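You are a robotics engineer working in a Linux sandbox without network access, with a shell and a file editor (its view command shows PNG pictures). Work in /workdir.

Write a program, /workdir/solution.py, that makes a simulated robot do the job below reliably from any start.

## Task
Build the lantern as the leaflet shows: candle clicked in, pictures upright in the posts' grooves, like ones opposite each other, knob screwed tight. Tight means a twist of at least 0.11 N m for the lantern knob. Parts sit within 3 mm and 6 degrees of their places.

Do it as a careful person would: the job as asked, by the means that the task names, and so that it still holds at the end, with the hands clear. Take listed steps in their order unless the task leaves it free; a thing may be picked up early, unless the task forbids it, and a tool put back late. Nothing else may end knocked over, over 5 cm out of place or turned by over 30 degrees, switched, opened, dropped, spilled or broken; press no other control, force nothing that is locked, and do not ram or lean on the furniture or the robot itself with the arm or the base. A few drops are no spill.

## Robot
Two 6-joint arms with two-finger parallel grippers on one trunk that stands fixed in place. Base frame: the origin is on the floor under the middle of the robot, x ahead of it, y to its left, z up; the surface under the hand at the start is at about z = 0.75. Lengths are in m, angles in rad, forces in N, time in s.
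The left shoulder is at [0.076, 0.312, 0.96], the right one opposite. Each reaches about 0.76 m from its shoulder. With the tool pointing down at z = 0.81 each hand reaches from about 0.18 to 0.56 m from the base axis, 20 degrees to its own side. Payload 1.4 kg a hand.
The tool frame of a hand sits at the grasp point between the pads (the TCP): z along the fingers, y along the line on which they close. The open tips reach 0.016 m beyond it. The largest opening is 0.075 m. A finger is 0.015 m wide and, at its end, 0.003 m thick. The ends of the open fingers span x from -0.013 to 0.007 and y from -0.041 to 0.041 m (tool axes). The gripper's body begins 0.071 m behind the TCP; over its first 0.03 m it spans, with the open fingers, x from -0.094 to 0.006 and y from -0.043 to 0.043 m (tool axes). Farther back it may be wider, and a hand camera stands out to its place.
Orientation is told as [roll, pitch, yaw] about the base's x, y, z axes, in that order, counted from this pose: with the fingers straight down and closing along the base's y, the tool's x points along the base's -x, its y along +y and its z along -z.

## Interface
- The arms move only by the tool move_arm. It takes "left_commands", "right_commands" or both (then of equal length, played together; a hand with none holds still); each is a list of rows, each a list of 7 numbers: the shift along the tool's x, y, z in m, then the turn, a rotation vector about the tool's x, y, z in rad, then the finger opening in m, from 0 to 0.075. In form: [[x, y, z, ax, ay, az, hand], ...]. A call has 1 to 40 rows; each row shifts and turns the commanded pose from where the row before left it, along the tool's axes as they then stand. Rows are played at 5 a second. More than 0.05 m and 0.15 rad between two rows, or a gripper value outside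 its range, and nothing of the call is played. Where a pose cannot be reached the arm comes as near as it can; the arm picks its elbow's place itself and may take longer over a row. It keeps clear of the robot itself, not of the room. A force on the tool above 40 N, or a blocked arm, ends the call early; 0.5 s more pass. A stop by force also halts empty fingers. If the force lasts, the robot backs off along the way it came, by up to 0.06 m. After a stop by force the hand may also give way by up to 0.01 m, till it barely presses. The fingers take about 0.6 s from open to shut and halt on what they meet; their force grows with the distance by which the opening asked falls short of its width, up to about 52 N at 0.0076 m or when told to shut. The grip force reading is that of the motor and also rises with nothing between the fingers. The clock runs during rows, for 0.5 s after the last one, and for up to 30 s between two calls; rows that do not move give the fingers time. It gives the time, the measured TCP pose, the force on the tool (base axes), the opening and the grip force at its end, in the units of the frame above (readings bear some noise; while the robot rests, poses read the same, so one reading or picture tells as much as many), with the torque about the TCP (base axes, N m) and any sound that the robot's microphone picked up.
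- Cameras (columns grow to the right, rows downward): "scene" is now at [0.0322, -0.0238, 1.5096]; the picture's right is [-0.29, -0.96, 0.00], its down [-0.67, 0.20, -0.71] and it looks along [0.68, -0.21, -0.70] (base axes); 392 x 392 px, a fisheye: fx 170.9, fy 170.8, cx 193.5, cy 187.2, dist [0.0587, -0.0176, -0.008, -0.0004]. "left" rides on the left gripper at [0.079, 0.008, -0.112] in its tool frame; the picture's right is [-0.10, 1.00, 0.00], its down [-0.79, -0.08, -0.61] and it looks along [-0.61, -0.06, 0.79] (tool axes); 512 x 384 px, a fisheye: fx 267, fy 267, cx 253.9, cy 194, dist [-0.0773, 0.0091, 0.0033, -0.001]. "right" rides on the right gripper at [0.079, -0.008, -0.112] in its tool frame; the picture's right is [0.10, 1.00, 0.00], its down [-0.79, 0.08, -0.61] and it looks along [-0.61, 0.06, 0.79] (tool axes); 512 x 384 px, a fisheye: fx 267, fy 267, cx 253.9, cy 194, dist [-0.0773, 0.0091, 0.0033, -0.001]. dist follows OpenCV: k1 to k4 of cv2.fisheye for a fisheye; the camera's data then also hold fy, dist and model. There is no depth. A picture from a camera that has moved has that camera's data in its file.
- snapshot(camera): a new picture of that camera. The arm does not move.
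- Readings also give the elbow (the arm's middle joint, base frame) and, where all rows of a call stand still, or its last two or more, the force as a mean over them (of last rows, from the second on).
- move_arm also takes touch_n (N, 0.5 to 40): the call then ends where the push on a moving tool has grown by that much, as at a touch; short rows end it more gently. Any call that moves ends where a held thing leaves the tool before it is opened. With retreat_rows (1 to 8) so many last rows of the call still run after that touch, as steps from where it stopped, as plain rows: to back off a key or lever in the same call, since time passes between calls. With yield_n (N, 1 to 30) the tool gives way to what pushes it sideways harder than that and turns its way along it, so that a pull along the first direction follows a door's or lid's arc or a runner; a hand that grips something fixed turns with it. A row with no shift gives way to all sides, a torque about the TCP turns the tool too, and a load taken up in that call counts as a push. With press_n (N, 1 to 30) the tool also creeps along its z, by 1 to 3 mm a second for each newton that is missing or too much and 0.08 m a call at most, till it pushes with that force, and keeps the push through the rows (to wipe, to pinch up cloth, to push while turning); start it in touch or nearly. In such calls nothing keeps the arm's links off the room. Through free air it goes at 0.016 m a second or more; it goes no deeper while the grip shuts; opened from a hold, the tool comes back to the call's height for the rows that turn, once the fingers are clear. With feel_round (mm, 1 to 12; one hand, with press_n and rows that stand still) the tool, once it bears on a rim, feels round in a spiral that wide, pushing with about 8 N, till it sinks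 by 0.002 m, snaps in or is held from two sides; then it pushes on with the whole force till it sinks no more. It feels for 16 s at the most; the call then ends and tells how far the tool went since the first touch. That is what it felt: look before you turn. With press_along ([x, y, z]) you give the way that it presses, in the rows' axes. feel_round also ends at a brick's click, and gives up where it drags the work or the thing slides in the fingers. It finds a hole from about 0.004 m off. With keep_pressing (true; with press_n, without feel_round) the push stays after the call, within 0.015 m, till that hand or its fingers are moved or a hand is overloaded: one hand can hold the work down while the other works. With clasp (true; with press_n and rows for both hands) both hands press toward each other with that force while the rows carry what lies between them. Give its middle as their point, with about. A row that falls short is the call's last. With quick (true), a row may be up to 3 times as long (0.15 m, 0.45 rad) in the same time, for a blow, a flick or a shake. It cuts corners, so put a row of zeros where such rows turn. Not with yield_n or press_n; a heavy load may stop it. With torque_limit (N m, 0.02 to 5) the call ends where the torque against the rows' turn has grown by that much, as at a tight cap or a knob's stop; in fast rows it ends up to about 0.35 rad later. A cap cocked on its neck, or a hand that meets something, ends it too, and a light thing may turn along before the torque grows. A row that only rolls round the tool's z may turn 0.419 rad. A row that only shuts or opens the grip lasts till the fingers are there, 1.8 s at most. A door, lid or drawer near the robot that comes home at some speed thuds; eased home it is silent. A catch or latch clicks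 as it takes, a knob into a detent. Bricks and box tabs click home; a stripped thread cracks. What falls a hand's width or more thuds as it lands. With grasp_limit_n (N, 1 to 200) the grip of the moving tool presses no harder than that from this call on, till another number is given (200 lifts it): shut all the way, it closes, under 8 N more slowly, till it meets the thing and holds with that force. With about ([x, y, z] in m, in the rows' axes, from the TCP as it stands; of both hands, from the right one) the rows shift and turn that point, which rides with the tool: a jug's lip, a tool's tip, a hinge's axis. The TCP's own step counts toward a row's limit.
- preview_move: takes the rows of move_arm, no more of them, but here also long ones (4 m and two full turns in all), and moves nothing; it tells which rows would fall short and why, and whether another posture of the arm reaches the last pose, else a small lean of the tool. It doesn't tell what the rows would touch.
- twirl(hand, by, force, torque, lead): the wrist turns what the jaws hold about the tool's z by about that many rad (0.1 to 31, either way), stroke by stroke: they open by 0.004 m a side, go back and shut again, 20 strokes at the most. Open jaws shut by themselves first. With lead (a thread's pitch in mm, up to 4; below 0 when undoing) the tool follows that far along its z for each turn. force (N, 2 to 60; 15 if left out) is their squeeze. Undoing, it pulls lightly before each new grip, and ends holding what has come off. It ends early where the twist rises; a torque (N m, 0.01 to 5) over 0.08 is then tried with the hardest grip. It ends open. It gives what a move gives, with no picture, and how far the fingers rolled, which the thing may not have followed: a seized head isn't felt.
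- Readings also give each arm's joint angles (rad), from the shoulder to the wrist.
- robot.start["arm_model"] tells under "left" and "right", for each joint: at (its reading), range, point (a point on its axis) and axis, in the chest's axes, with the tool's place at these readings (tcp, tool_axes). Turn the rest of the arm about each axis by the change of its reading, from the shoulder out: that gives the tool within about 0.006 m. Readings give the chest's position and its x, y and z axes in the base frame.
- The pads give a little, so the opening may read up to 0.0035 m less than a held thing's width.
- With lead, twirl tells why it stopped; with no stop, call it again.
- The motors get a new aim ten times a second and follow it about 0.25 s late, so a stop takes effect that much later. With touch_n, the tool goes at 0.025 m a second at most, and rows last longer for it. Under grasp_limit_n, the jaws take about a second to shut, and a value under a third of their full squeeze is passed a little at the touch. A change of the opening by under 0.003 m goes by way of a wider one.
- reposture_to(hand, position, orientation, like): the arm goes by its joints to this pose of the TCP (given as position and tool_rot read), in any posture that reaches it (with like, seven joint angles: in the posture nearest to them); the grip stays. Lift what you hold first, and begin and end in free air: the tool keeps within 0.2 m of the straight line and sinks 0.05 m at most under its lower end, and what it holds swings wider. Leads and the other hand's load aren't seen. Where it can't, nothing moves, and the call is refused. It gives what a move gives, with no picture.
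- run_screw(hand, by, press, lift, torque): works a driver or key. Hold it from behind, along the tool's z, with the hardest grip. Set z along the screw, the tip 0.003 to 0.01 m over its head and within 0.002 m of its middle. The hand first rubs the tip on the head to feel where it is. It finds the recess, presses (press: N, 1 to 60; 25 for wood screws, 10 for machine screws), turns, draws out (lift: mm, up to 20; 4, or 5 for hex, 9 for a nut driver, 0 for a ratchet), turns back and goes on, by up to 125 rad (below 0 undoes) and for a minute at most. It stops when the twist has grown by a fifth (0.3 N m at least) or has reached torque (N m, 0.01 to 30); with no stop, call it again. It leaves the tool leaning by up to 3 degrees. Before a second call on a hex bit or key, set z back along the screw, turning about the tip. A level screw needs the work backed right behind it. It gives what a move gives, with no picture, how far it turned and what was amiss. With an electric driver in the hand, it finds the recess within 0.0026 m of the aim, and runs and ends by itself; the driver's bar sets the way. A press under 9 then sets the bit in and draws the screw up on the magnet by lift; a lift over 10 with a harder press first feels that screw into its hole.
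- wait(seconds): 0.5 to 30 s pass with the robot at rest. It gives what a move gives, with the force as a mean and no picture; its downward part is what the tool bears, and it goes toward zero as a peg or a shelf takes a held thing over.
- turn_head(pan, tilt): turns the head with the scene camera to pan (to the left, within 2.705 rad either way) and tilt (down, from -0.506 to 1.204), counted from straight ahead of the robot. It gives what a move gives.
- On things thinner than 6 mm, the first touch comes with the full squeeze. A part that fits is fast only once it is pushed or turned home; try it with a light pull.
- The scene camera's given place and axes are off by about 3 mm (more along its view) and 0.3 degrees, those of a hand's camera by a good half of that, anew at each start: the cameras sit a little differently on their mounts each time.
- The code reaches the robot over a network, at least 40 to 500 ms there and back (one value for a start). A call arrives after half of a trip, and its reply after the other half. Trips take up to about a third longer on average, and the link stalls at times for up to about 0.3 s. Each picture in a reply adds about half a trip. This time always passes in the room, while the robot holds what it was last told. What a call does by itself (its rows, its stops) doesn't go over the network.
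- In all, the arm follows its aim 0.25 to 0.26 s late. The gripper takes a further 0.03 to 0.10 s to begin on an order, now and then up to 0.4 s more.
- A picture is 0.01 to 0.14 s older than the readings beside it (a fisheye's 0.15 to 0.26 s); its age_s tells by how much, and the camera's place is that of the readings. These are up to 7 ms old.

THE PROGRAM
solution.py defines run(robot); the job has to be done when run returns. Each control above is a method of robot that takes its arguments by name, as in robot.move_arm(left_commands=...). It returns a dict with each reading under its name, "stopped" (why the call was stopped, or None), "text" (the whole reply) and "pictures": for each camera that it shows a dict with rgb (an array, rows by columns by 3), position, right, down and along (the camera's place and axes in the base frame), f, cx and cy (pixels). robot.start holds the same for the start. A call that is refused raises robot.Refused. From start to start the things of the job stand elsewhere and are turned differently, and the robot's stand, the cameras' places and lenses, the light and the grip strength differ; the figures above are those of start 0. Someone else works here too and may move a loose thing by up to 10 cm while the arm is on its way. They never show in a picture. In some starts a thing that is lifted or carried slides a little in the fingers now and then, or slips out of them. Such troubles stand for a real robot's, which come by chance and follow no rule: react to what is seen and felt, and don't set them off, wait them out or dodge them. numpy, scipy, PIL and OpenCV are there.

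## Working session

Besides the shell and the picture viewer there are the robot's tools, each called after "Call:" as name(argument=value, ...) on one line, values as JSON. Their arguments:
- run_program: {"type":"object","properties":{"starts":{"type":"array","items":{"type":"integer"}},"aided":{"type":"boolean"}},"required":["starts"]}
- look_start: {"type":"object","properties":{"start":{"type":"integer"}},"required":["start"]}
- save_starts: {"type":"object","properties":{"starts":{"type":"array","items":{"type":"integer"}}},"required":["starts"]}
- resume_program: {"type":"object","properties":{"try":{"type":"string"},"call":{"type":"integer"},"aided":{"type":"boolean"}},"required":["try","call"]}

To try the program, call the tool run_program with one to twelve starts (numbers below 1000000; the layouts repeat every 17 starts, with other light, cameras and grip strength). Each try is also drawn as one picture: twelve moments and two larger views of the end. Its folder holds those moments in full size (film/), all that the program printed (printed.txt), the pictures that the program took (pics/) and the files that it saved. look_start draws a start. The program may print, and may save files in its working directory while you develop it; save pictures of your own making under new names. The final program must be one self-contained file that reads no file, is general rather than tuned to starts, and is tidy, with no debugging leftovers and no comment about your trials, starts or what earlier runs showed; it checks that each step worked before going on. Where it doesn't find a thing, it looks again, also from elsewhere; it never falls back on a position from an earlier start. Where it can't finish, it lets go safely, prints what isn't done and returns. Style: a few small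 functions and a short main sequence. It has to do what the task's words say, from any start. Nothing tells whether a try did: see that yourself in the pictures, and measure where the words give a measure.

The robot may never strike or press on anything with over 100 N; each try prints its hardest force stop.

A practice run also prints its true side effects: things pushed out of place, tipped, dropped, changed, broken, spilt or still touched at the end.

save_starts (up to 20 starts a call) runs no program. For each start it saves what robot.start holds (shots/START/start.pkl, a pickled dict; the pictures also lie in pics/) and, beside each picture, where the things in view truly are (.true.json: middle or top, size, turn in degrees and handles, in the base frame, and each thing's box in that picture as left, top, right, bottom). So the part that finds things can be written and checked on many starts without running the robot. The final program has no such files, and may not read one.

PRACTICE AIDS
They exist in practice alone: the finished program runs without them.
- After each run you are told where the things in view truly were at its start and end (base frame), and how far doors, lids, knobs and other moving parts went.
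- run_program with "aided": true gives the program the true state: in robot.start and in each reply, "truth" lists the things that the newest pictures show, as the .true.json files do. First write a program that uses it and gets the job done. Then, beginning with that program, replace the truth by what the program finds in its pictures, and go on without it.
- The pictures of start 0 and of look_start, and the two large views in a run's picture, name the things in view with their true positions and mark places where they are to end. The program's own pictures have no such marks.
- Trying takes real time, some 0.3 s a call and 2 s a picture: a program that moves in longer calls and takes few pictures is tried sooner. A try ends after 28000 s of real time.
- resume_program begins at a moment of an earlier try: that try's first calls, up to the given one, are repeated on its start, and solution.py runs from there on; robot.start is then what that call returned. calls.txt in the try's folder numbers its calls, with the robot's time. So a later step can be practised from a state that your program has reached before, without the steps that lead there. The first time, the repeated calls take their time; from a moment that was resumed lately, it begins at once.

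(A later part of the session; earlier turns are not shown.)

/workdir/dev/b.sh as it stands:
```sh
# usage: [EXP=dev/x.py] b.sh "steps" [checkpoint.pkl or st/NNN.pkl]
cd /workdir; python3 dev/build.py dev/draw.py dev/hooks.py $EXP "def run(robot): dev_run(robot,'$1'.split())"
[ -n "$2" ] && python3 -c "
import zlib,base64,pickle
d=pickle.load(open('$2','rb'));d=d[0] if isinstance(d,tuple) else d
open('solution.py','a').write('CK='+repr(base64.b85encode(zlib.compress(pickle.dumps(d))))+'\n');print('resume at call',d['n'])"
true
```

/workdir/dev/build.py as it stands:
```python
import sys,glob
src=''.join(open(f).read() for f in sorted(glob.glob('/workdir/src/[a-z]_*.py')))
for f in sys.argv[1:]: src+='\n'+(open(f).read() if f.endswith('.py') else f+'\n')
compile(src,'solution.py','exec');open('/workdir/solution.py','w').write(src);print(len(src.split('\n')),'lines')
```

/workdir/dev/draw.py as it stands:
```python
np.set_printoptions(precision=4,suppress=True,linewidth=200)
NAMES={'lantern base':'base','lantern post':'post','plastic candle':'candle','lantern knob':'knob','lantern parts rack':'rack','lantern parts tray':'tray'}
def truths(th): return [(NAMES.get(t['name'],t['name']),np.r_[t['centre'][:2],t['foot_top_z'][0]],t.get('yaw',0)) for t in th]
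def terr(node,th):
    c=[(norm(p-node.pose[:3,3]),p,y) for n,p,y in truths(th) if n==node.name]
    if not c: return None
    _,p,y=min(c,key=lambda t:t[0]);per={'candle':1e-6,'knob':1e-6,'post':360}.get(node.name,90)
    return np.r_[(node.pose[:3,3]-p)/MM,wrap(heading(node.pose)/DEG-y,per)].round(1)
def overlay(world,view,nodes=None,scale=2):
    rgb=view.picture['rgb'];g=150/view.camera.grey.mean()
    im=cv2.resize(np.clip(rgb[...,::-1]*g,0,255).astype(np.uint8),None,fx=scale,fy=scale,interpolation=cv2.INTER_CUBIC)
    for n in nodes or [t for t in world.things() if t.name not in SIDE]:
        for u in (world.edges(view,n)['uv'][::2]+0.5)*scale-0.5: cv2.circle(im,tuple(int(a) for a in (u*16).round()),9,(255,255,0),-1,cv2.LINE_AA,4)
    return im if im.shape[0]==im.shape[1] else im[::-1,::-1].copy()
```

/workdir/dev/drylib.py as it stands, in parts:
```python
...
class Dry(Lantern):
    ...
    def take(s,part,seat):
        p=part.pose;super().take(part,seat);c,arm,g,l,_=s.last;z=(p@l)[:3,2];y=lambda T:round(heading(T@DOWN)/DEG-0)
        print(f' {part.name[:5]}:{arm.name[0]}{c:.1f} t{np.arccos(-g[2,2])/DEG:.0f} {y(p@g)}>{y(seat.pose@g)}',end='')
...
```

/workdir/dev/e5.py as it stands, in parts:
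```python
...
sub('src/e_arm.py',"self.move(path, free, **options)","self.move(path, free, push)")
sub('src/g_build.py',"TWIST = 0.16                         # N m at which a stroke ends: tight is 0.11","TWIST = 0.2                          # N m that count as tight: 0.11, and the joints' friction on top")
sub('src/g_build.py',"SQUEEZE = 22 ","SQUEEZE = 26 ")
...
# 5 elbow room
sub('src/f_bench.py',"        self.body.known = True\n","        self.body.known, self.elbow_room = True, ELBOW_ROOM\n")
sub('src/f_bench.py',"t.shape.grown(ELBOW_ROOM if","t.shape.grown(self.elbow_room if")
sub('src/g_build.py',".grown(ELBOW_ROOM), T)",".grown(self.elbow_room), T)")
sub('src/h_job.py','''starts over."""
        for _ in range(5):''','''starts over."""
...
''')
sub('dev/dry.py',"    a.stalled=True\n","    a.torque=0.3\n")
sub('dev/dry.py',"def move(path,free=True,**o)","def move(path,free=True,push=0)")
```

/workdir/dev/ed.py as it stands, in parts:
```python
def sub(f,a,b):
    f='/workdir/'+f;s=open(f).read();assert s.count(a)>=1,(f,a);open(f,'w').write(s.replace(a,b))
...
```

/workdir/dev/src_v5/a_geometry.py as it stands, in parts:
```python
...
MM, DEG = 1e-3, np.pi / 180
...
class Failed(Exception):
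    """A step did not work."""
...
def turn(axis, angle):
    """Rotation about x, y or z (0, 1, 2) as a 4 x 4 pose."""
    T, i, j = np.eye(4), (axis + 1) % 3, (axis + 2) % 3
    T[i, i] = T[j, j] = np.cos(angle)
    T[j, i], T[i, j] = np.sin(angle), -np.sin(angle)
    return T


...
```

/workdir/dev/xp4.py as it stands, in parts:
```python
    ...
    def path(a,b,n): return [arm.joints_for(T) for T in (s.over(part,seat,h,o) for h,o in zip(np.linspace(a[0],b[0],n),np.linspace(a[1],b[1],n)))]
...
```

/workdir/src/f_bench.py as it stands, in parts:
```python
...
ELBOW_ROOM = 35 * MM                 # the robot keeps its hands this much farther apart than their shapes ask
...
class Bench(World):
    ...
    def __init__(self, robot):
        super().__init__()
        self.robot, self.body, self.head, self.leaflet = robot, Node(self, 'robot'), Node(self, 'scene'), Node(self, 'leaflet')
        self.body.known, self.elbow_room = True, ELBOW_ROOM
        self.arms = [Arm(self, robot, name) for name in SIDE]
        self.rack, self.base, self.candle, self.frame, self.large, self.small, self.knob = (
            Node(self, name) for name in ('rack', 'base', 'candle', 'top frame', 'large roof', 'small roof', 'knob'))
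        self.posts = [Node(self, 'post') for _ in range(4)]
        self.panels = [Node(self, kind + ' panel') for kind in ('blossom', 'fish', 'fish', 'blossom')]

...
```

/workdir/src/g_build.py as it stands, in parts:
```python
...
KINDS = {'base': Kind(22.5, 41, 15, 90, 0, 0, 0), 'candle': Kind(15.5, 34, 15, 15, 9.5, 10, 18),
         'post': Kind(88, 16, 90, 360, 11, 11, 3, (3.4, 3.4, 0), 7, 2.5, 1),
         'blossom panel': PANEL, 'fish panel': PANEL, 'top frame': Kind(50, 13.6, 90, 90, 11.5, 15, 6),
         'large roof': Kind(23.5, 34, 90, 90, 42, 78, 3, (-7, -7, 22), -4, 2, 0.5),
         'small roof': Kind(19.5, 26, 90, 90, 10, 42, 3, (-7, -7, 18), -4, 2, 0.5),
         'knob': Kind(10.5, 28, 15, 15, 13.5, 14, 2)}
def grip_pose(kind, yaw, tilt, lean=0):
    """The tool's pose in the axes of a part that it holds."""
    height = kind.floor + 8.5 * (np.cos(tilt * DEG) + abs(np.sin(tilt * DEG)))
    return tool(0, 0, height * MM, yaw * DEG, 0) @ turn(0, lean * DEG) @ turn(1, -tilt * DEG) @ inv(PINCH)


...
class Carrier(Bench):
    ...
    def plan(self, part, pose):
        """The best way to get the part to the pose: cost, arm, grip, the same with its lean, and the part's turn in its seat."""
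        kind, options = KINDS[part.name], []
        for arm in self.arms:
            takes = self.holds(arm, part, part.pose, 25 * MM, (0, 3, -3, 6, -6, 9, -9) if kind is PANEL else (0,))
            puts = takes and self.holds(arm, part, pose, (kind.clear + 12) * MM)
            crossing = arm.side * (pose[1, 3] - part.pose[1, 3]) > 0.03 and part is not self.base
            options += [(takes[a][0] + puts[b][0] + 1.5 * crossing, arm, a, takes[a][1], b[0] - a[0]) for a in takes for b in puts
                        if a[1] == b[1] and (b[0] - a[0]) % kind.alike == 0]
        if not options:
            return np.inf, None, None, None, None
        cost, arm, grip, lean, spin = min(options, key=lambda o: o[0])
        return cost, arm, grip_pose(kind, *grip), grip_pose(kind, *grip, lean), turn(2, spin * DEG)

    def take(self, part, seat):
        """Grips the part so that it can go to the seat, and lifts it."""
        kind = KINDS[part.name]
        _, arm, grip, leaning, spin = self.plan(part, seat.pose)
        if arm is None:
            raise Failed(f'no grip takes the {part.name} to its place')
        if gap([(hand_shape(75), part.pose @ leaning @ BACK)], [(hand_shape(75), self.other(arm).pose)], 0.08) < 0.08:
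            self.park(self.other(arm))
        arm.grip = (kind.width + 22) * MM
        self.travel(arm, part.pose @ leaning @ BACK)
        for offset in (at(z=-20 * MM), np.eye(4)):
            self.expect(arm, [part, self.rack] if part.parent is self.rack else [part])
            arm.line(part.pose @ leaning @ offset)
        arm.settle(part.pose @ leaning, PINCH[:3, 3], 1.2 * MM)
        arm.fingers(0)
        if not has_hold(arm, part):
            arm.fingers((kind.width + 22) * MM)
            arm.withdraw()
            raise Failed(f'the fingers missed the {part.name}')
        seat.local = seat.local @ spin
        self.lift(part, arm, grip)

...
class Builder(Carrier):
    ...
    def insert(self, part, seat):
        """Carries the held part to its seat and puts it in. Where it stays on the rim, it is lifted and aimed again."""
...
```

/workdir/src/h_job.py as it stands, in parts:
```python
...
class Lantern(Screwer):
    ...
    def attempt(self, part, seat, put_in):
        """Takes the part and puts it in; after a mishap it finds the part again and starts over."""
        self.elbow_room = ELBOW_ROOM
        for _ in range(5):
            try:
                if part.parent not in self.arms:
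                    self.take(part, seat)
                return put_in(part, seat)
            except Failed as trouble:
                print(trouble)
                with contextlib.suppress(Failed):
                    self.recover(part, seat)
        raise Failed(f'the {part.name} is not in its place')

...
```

```bash
cd /workdir; python3 - <<'EOF'
import sys
sys.path.insert(0,'dev')
from ed import *
g='src/g_build.py'
sub(g,'''        """The best way to get the part to the pose: cost, arm, grip, the same with its lean, and the part's turn in its seat."""''',
'''        """The best way to get the part to the pose: cost, arm, grip (yaw and tilt), its lean, and the part's turn in its seat."""''')
sub(g,'''            options += [(takes[a][0] + puts[b][0] + 1.5 * crossing, arm, a, takes[a][1], b[0] - a[0]) for a in takes for b in puts
                        if a[1] == b[1] and (b[0] - a[0]) % kind.alike == 0]
        if not options:
            return np.inf, None, None, None, None
        cost, arm, grip, lean, spin = min(options, key=lambda o: o[0])
        return cost, arm, grip_pose(kind, *grip), grip_pose(kind, *grip, lean), turn(2, spin * DEG)
''','''            options += [(takes[a][0] + puts[b][0] + 1.5 * crossing + self.tried[part, arm, a], arm, a, takes[a][1], b[0] - a[0])
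                        for a in takes for b in puts if a[1] == b[1] and (b[0] - a[0]) % kind.alike == 0]
        return min(options, key=lambda o: o[0], default=(np.inf, None, None, None, None))
''')
sub(g,'''        """Grips the part so that it can go to the seat, and lifts it."""
        kind = KINDS[part.name]
        _, arm, grip, leaning, spin = self.plan(part, seat.pose)
        if arm is None:
            raise Failed(f'no grip takes the {part.name} to its place')
''','''        """Grips the part so that it can go to the seat, and lifts it. If it comes to a second time, another grip is favoured."""
        _, arm, angles, lean, spin = self.plan(part, seat.pose)
        if arm is None:
            raise Failed(f'no grip takes the {part.name} to its place')
        kind = KINDS[part.name]
        grip, leaning = grip_pose(kind, *angles), grip_pose(kind, *angles, lean)
        self.tried[part, arm, angles] += 0.5
''')
sub(g,"seat.local = seat.local @ spin\n","seat.local = seat.local @ turn(2, spin * DEG)\n")
sub('src/f_bench.py',"self.body.known, self.elbow_room = True, ELBOW_ROOM","self.body.known, self.elbow_room, self.tried = True, ELBOW_ROOM, collections.Counter()")
sub('src/h_job.py',"        self.elbow_room = ELBOW_ROOM\n","        self.elbow_room, self.tried = ELBOW_ROOM, collections.Counter()\n")
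for f in ('dev/dry.py','dev/drylib.py'):
    sub(f,"c,arm,g,l,_=s.last;","c,arm,g,l,_=s.last;g,l=grip_pose(KINDS[part.name],*g),grip_pose(KINDS[part.name],*g,l);")
EOF
python3 dev/dry.py 15 | cut -c1-700; cat src/c_view.py src/d_world.py
```

```text
15: base:r1.2 t20 12>85 @ [ 0.28 -0.09] -20 0.7 candl:l2.0 t10 -4>-65/34 post:l1.5 t30 0>-20/34 post:l1.3 t30 0>-20/34 post:l1.4 t25 0>-20/37 post:l1.3 t25 0>-20/31 bloss:l1.5 t25 -90>-20/28 bloss:l2.0 t30 -90>-20/31 fish :l1.6 t25 -90>-110/31 fish :l2.3 t35 -90>-110/31 top f:r1.4 t20 1>70/34 large:r1.2 t25 1>70/31 small:r1.3 t25 9>70/31 knob:r4.9 t0 38>160 first 150t0/34 then 150t0 [28s 156]


# ---------------------------------------------------------------- pictures

def lookup(image, uv):
    flat = uv.reshape(len(uv), -1, 2).astype(np.float32)
    values = cv2.remap(image, flat, None, cv2.INTER_LINEAR, borderMode=cv2.BORDER_REPLICATE)
    return values.reshape(uv.shape[:-1] + image.shape[2:])


def picture_pose(picture):
    U, _, V = np.linalg.svd(np.c_[picture['right'], picture['down'], picture['along']])
    T = at(*picture['position'])
    T[:3, :3] = U @ V
    return T


def project(picture, points):
    """Pixels of points given in the axes of a fisheye camera."""
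    radius = np.maximum(np.hypot(points[..., 0], points[..., 1]), 1e-9)
    angle = np.minimum(np.arctan2(radius, points[..., 2]), 1.5)
    bent = angle * np.polyval(np.r_[picture['dist'][::-1], 1], angle ** 2)
    return points[..., :2] * (bent / radius)[..., None] * [picture['f'], picture['fy']] + [picture['cx'], picture['cy']]


def usable(picture, uv):
    """Which pixels show the room, rather than the lens's rim or the gripper's own body."""
    height, width = picture['rgb'].shape[:2]
    u, v = np.moveaxis(uv, -1, 0)
    inside = (u > 3) & (u < width - 4) & (v > 3) & (v < height - 4) & (np.hypot(u - picture['cx'], v - picture['cy']) < 260)
    return inside & ((width == height) | (v < 260) | (u < 90) | (u > 425))


def table_grid(z=TABLE, step=5 * MM):
    return np.stack(np.meshgrid(np.arange(0.15, 0.8, step), np.arange(-0.7, 0.6, step), [z], indexing='ij'), -1)[:, :, 0]


def table_colour(picture):
    """The colour in which this camera shows the grey table."""
    uv = project(picture, put(inv(picture_pose(picture)), table_grid()[30:100].reshape(-1, 3)))
    colours = lookup(cv2.blur(picture['rgb'].astype(np.float32), (3, 3)), uv[usable(picture, uv)]) + 1
    colours = colours[colours[:, 1] > 0.6 * np.median(colours[:, 1])]
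    tints, tint = np.log(colours / colours[:, 1:2]), np.array([0.07, 0, -0.1])
    for width in (0.15, 0.1, 0.06, 0.06):
        alike = np.abs(tints - tint).max(1) < width
        tint = np.median(tints[alike], axis=0)
    return np.median(colours[alike], axis=0).astype(np.float32)


class View:
    """A picture made ready for matching: its logarithm and how like each colour its pixels are."""

    def __init__(self, picture, camera):
        self.picture, self.camera, self.blurred = picture, camera, {}
        self.image = cv2.GaussianBlur(picture['rgb'].astype(np.float32), (0, 0), 0.6) / camera.grey
        self.log = np.log(self.image + 0.04)
        red, green, blue = np.moveaxis(self.log, -1, 0)
        tone = np.dstack([red - green, blue - green, green])
        self.likeness = np.float32([np.exp(-0.25 * (((tone - mean) / sd) ** 2).sum(2)) for mean, sd in COLOURS.values()])

    def match(self, edges, uv, blur):
        """Per edge point at the pixels uv: is there an edge, with the thing's colour on its inner side?"""
        if blur not in self.blurred:
            stack = self.likeness.reshape(-1, self.log.shape[1])
            self.blurred[blur] = [cv2.GaussianBlur(m, (0, 0), 0.6 * blur) for m in (self.log, stack)]
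        log, likeness = self.blurred[blur]
        outer, inner = uv + blur * edges['normal'], uv - blur * edges['normal']
        step = norm(lookup(log, outer) - lookup(log, inner), axis=-1)
        page = np.outer(edges['colour'], [0, len(log)])
        contrast = lookup(likeness, inner + page) - lookup(likeness, outer + page)
        return step / (step + 0.2) + contrast * edges['outline']

    def search(self, edges, cov):
        """The change of state, among those that cov allows, that lays the edges best on the picture."""
        edges = {key: value[::1 + len(value) // 200] for key, value in edges.items()}
        values, vectors = np.linalg.eigh(cov)
        root = vectors * np.sqrt(values.clip(0))
        motion = (edges['rates'] @ root).reshape(-1, len(cov))
        _, sizes, modes = np.linalg.svd(motion / np.sqrt(len(edges['uv'])), full_matrices=False)
        sizes, modes = sizes[:12], modes[:12]
        tries = np.r_[np.zeros((1, len(sizes))), 1.3 * RNG.normal(size=(1200 if sizes[0] > 3 else 200, len(sizes)))]
        for blur in [b for b in (8, 5, 3, 2) if b < sizes[0] / 2] + [1.4, 1, 1]:
            uv = edges['uv'] + (tries @ modes @ motion.T).reshape(len(tries), -1, 2)
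            score = self.match(edges, uv, blur).mean(1) - 0.004 * (tries ** 2).sum(1)
            best = tries[np.argsort(-score)[:20]]
            jitter = RNG.normal(size=(280, len(sizes))) / np.hypot(2, 2 * sizes / blur)
            tries = np.r_[best, np.repeat(best, 14, axis=0) + jitter]
        return root @ modes.T @ best[0]

    def offsets(self, edges, reach):
        """How far along its normal each edge point is from an edge in the picture, and how plain that is."""
        steps, normal = np.arange(-reach - 1, reach + 1.1, 0.5), edges['normal'][:, None]
        line = edges['uv'][:, None] + steps[:, None] * normal
        profile = np.mean([lookup(self.image, line + k * normal[..., ::-1] * [1, -1]) for k in (-1, 0, 1)], axis=0)
        slope = norm(profile[:, 2:] - profile[:, :-2], axis=2)
        before, here, after = slope[:, :-2], slope[:, 1:-1], slope[:, 2:]
        plain = here / (here + 0.15 * profile[:, 2:-2].mean(2) + 0.025) * ((here > before) & (here >= after))
        pick = np.arange(len(line)), (plain * np.exp(-(steps[2:-2] / reach) ** 2)).argmax(1)
        fraction = 0.25 * (before - after) / np.minimum(before - 2 * here + after, -1e-6)
        return (steps[2:-2] + fraction.clip(-0.5, 0.5))[pick], plain[pick]


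# ---------------------------------------------------------------- the filter

class Node:
    """A thing with a pose in its parent's axes. Its entries in the filter are small changes of that pose."""
    size = 6

    def __init__(self, world, name, parent=None):
        self.world, self.name, self.parent = world, name, parent
        self.local, self.rest = np.eye(4), UPRIGHT
        self.shape, self.errors = SHAPES.get(name), np.zeros(self.size - 6)
        self.known = self.sighted = False
        self.slot = np.arange(self.size) + len(world.cov)
        world.cov = np.pad(world.cov, (0, self.size))
        world.nodes.append(self)

    @property
    def pose(self):
        return self.local if self.parent is None else self.parent.pose @ self.local

    def rates(self):
        """How the pose moves, in the base frame, with each entry of the filter."""
        J = np.zeros((6, len(self.world.cov))) if self.parent is None else self.parent.rates()
        J[:, self.slot[:6]] += adjoint(self.pose)
        return J

    def set(self, parent, local, cov):
        self.parent, self.local, self.known = parent, local, True
        self.world.cov[self.slot[:6]] = self.world.cov[:, self.slot[:6]] = 0
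        self.loosen(cov)

    def stand(self, foot, rest, cov):
        """Takes the thing to rest on the table: foot is a level pose there, rest the thing's pose in its axes."""
        A, self.rest = adjoint(inv(rest)), rest
        self.set(None, at(*foot[:2, 3], TABLE + 2 * MM, heading(foot)) @ rest, A @ cov @ A.T)

    @property
    def foot(self):
        return self.pose @ inv(self.rest)

    def loosen(self, cov):
        self.world.cov[np.ix_(self.slot[:6], self.slot[:6])] += cov

    def family(self):
        return [self] + [m for n in self.world.nodes if n.parent is self and n.known for m in n.family()]


class World:
    def __init__(self):
        self.nodes, self.cov, self.trial, self.sounds, self.edge = [], np.zeros((0, 0)), [], [], 0.0

    def things(self):
        return [n for n in self.nodes if n.shape and n.known and (n.parent is None or n.parent.known)]

    def state(self):
        return [(n.local, n.errors) for n in self.nodes]

    def move_to(self, state, change):
        for n, (local, errors) in zip(self.nodes, state):
            n.local, n.errors = local @ twist(change[n.slot[:6]]), errors + change[n.slot[6:]]

    def edges(self, view, node):
        """The node's edge points that show in the view, and how their pixels move with the filter's entries."""
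        shape, camera = node.shape, view.camera
        T = inv(camera.pose) @ node.pose
        sight = inv(T)[:3, 3] - shape.points
        front1, front2 = (sight * shape.face1).sum(1) > 0, (sight * shape.face2).sum(1) > 0
        shows = (shape.kind == SHARP) & ((front1 != front2) | (front1 & shape.crease))
        i = np.flatnonzero(shows & usable(view.picture, project(view.picture, put(T, shape.points))))
        i = i[~hidden(camera.pose, put(node.pose, shape.points[i]), self.things())]
        points = shape.points[i]
        uv = project(view.picture, put(T, points))
        slopes = np.stack([project(view.picture, put(T, points + 1e-5 * e)) - uv for e in np.eye(3)], -1) / 1e-5
        normal = unit(np.einsum('nij,nj->ni', slopes, shape.along[i]))[:, ::-1] * [1, -1]
        outward = np.einsum('ni,nij,nj->n', normal, slopes, shape.face1[i] + shape.face2[i])
        rates = np.concatenate([slopes, np.cross(points[:, None], slopes)], -1)
        return dict(uv=uv, normal=normal * np.where(outward < 0, -1, 1)[:, None], share=np.full(len(i), 1 / max(1, shows.sum())),
                    colour=shape.colour[i], outline=(front1 != front2)[i], height=points[:, 2],
                    rates=rates @ adjoint(inv(node.pose)) @ (node.rates() - camera.rates()))

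    def tone(self, view, node):
        """From 0 to 1: do those faces of the node that show have their colours?"""
        shape, skin, T = node.shape, node.shape.skin(view.camera.parent), inv(view.camera.pose) @ node.pose
        front = (unit(inv(T)[:3, 3] - shape.points) * shape.face1).sum(1) > 0.2
        i = np.flatnonzero(skin & front & usable(view.picture, project(view.picture, put(T, shape.points))))
        i = i[~hidden(view.camera.pose, put(node.pose, shape.points[i]), self.things())]
        uv, colours = project(view.picture, put(T, shape.points[i])), shape.colour[i]
        if not node.sighted and set(colours) != set(shape.colour[skin]):
            return 0.0
        tones = [lookup(view.likeness[c], uv[colours == c]).mean() for c in np.unique(colours)]
        return np.sqrt(min(0.2, (max if node.sighted else min)(tones, default=1)) / 0.2)

    def fit(self, view, nodes, needed=np.inf, share=0.15):
        """Fits the nodes to the view and tells how well they match, or None if less than share of them
        shows. A match of at least needed goes into the filter."""
        def all_edges():
            parts = [self.edges(view, node) for node in nodes]
            return {key: np.concatenate([p[key] for p in parts]) for key in parts[0]}

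        state, edges = self.state(), all_edges()
        self.trial = state
        if edges['share'].sum() < share * len(nodes):
            return None
        change, score = view.search(edges, self.cov), 0
        for reach in (3, 2, 2, None):
            self.move_to(state, change)
            edges = all_edges()
            if edges['share'].sum() < share * len(nodes):
                break
            if reach is None:
                tones = [1 if n.parent and n.parent.name in SIDE else self.tone(view, n) for n in nodes]
                score = view.match(edges, edges['uv'][None], 1).mean() * np.mean(tones)
                if nodes[0].name in ROUND and not nodes[0].sighted and view.camera.parent:
                    score *= min(1, np.mean(np.abs(view.offsets(edges, 3)[0]) < 0.8) / 0.65)
                break
            offsets, plain = view.offsets(edges, reach)
            weights = plain ** 2 / (1 + (4 * offsets / reach) ** 2)
            weights *= 4 / (1 + weights.sum() / 40)
            A = np.einsum('ni,nij->nj', edges['normal'], edges['rates'])
            cov = self.cov @ inv(np.eye(len(self.cov)) + (A.T * weights) @ A @ self.cov)
            change = cov @ (A.T * weights) @ (offsets + A @ change)
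        self.trial = self.state()
        if score >= needed:
            self.cov = (cov + cov.T) / 2
        else:
            self.move_to(state, 0 * change)
        return score

    def follow(self, view, node, cov):
        """Allows for a move of about cov, if the node matches the view clearly better after one."""
        before, still = self.cov.copy(), self.fit(view, [node])
        if still is not None:
            node.loosen(cov)
            needed = max(still + 0.07, SEEN[node.name])
            if (self.fit(view, [node], needed) or 0) < needed:
                self.cov = before

    def spots(self, view, node, rest, count):
        """Places on the table where the view shows patches of the node's colours, in their sizes."""
        others = [t for t in self.things() if t not in node.family() and t.name != 'rack']
        skin, merit = node.shape.skin(view.camera.parent) & (node.shape.colour != hues('wax')), 1
        for colour in np.unique(node.shape.colour[skin]):
            points = put(rest, node.shape.points[node.shape.colour == colour])
            grid = table_grid(TABLE + 2 * MM + np.median(put(rest, node.shape.points[skin & (node.shape.colour == colour)])[:, 2]))
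            uv = project(view.picture, put(inv(view.camera.pose), grid))
            taken = hidden(view.camera.pose, grid.reshape(-1, 3), others, 5 * MM).reshape(uv.shape[:2])
            likeness = lookup(view.likeness[colour], uv) * (usable(view.picture, uv) & ~taken & (grid[..., 0] > self.edge))
            radius = np.ptp(points[:, 0]) / 2 / (5 * MM)
            span = np.arange(-int(1.5 * radius + 6), int(1.5 * radius + 6) + 1)
            out = np.hypot(span[:, None], span)
            patch, ring = out < radius, np.abs(out - max(5, 1.5 * radius + 2)) < 1.5
            around = cv2.dilate(likeness, np.uint8(ring)) if radius < 4 else cv2.filter2D(likeness, -1, ring / ring.sum())
            merit = merit * (cv2.filter2D(likeness, -1, patch / patch.sum()) + 0.01) * (1 - around)
        peaks = merit == ndimage.maximum_filter(merit, 9)
        return grid[peaks][np.argsort(-merit[peaks])[:count], :2]


def gap(bodies, obstacles, least=0.03):
    """The least distance between the bodies and the obstacles (shapes with poses), up to least."""
    for (shape, T), (other, U) in itertools.product(bodies, obstacles):
        V = inv(U) @ T
        if other.distance(put(V, shape.middle[None]))[0] < shape.radius + least:
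            least = min(least, other.distance(put(V, shape.points[::3])).min(), shape.distance(put(inv(V), other.points[::3])).min())
    return least


def hidden(camera, points, things, margin=-0.2 * MM):
    """Which points the things hide from a camera at this pose."""
    lost, eye = np.zeros(len(points), bool), camera[:3, 3]
    rays, ranges = unit(points - eye), norm(points - eye, axis=1)
    for thing in (t for t in things if t.name != 'robot'):
        T, radius = thing.pose, thing.shape.radius + margin
        middle = put(T, thing.shape.middle) - eye
        depth = rays @ middle
        near = ~lost & (middle @ middle - depth ** 2 < radius ** 2) & (depth - radius < ranges)
        if near.any():
            T = inv(T)
            lost[near] = thing.shape.hides(put(T, eye), put(T, points[near]), 1.8 * MM if thing.name in SIDE else margin)
    return lost
```

```bash
cd /workdir; cp -r src dev/src_v6; sh dev/b.sh "survey place_base insert_candle insert_posts insert_panels put_on_top screw_knob clear_hands"; tail -3 solution.py
```

```text
1710 lines
Lantern.done=done

def run(robot): dev_run(robot,'survey place_base insert_candle insert_posts insert_panels put_on_top screw_knob clear_hands'.split())
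```

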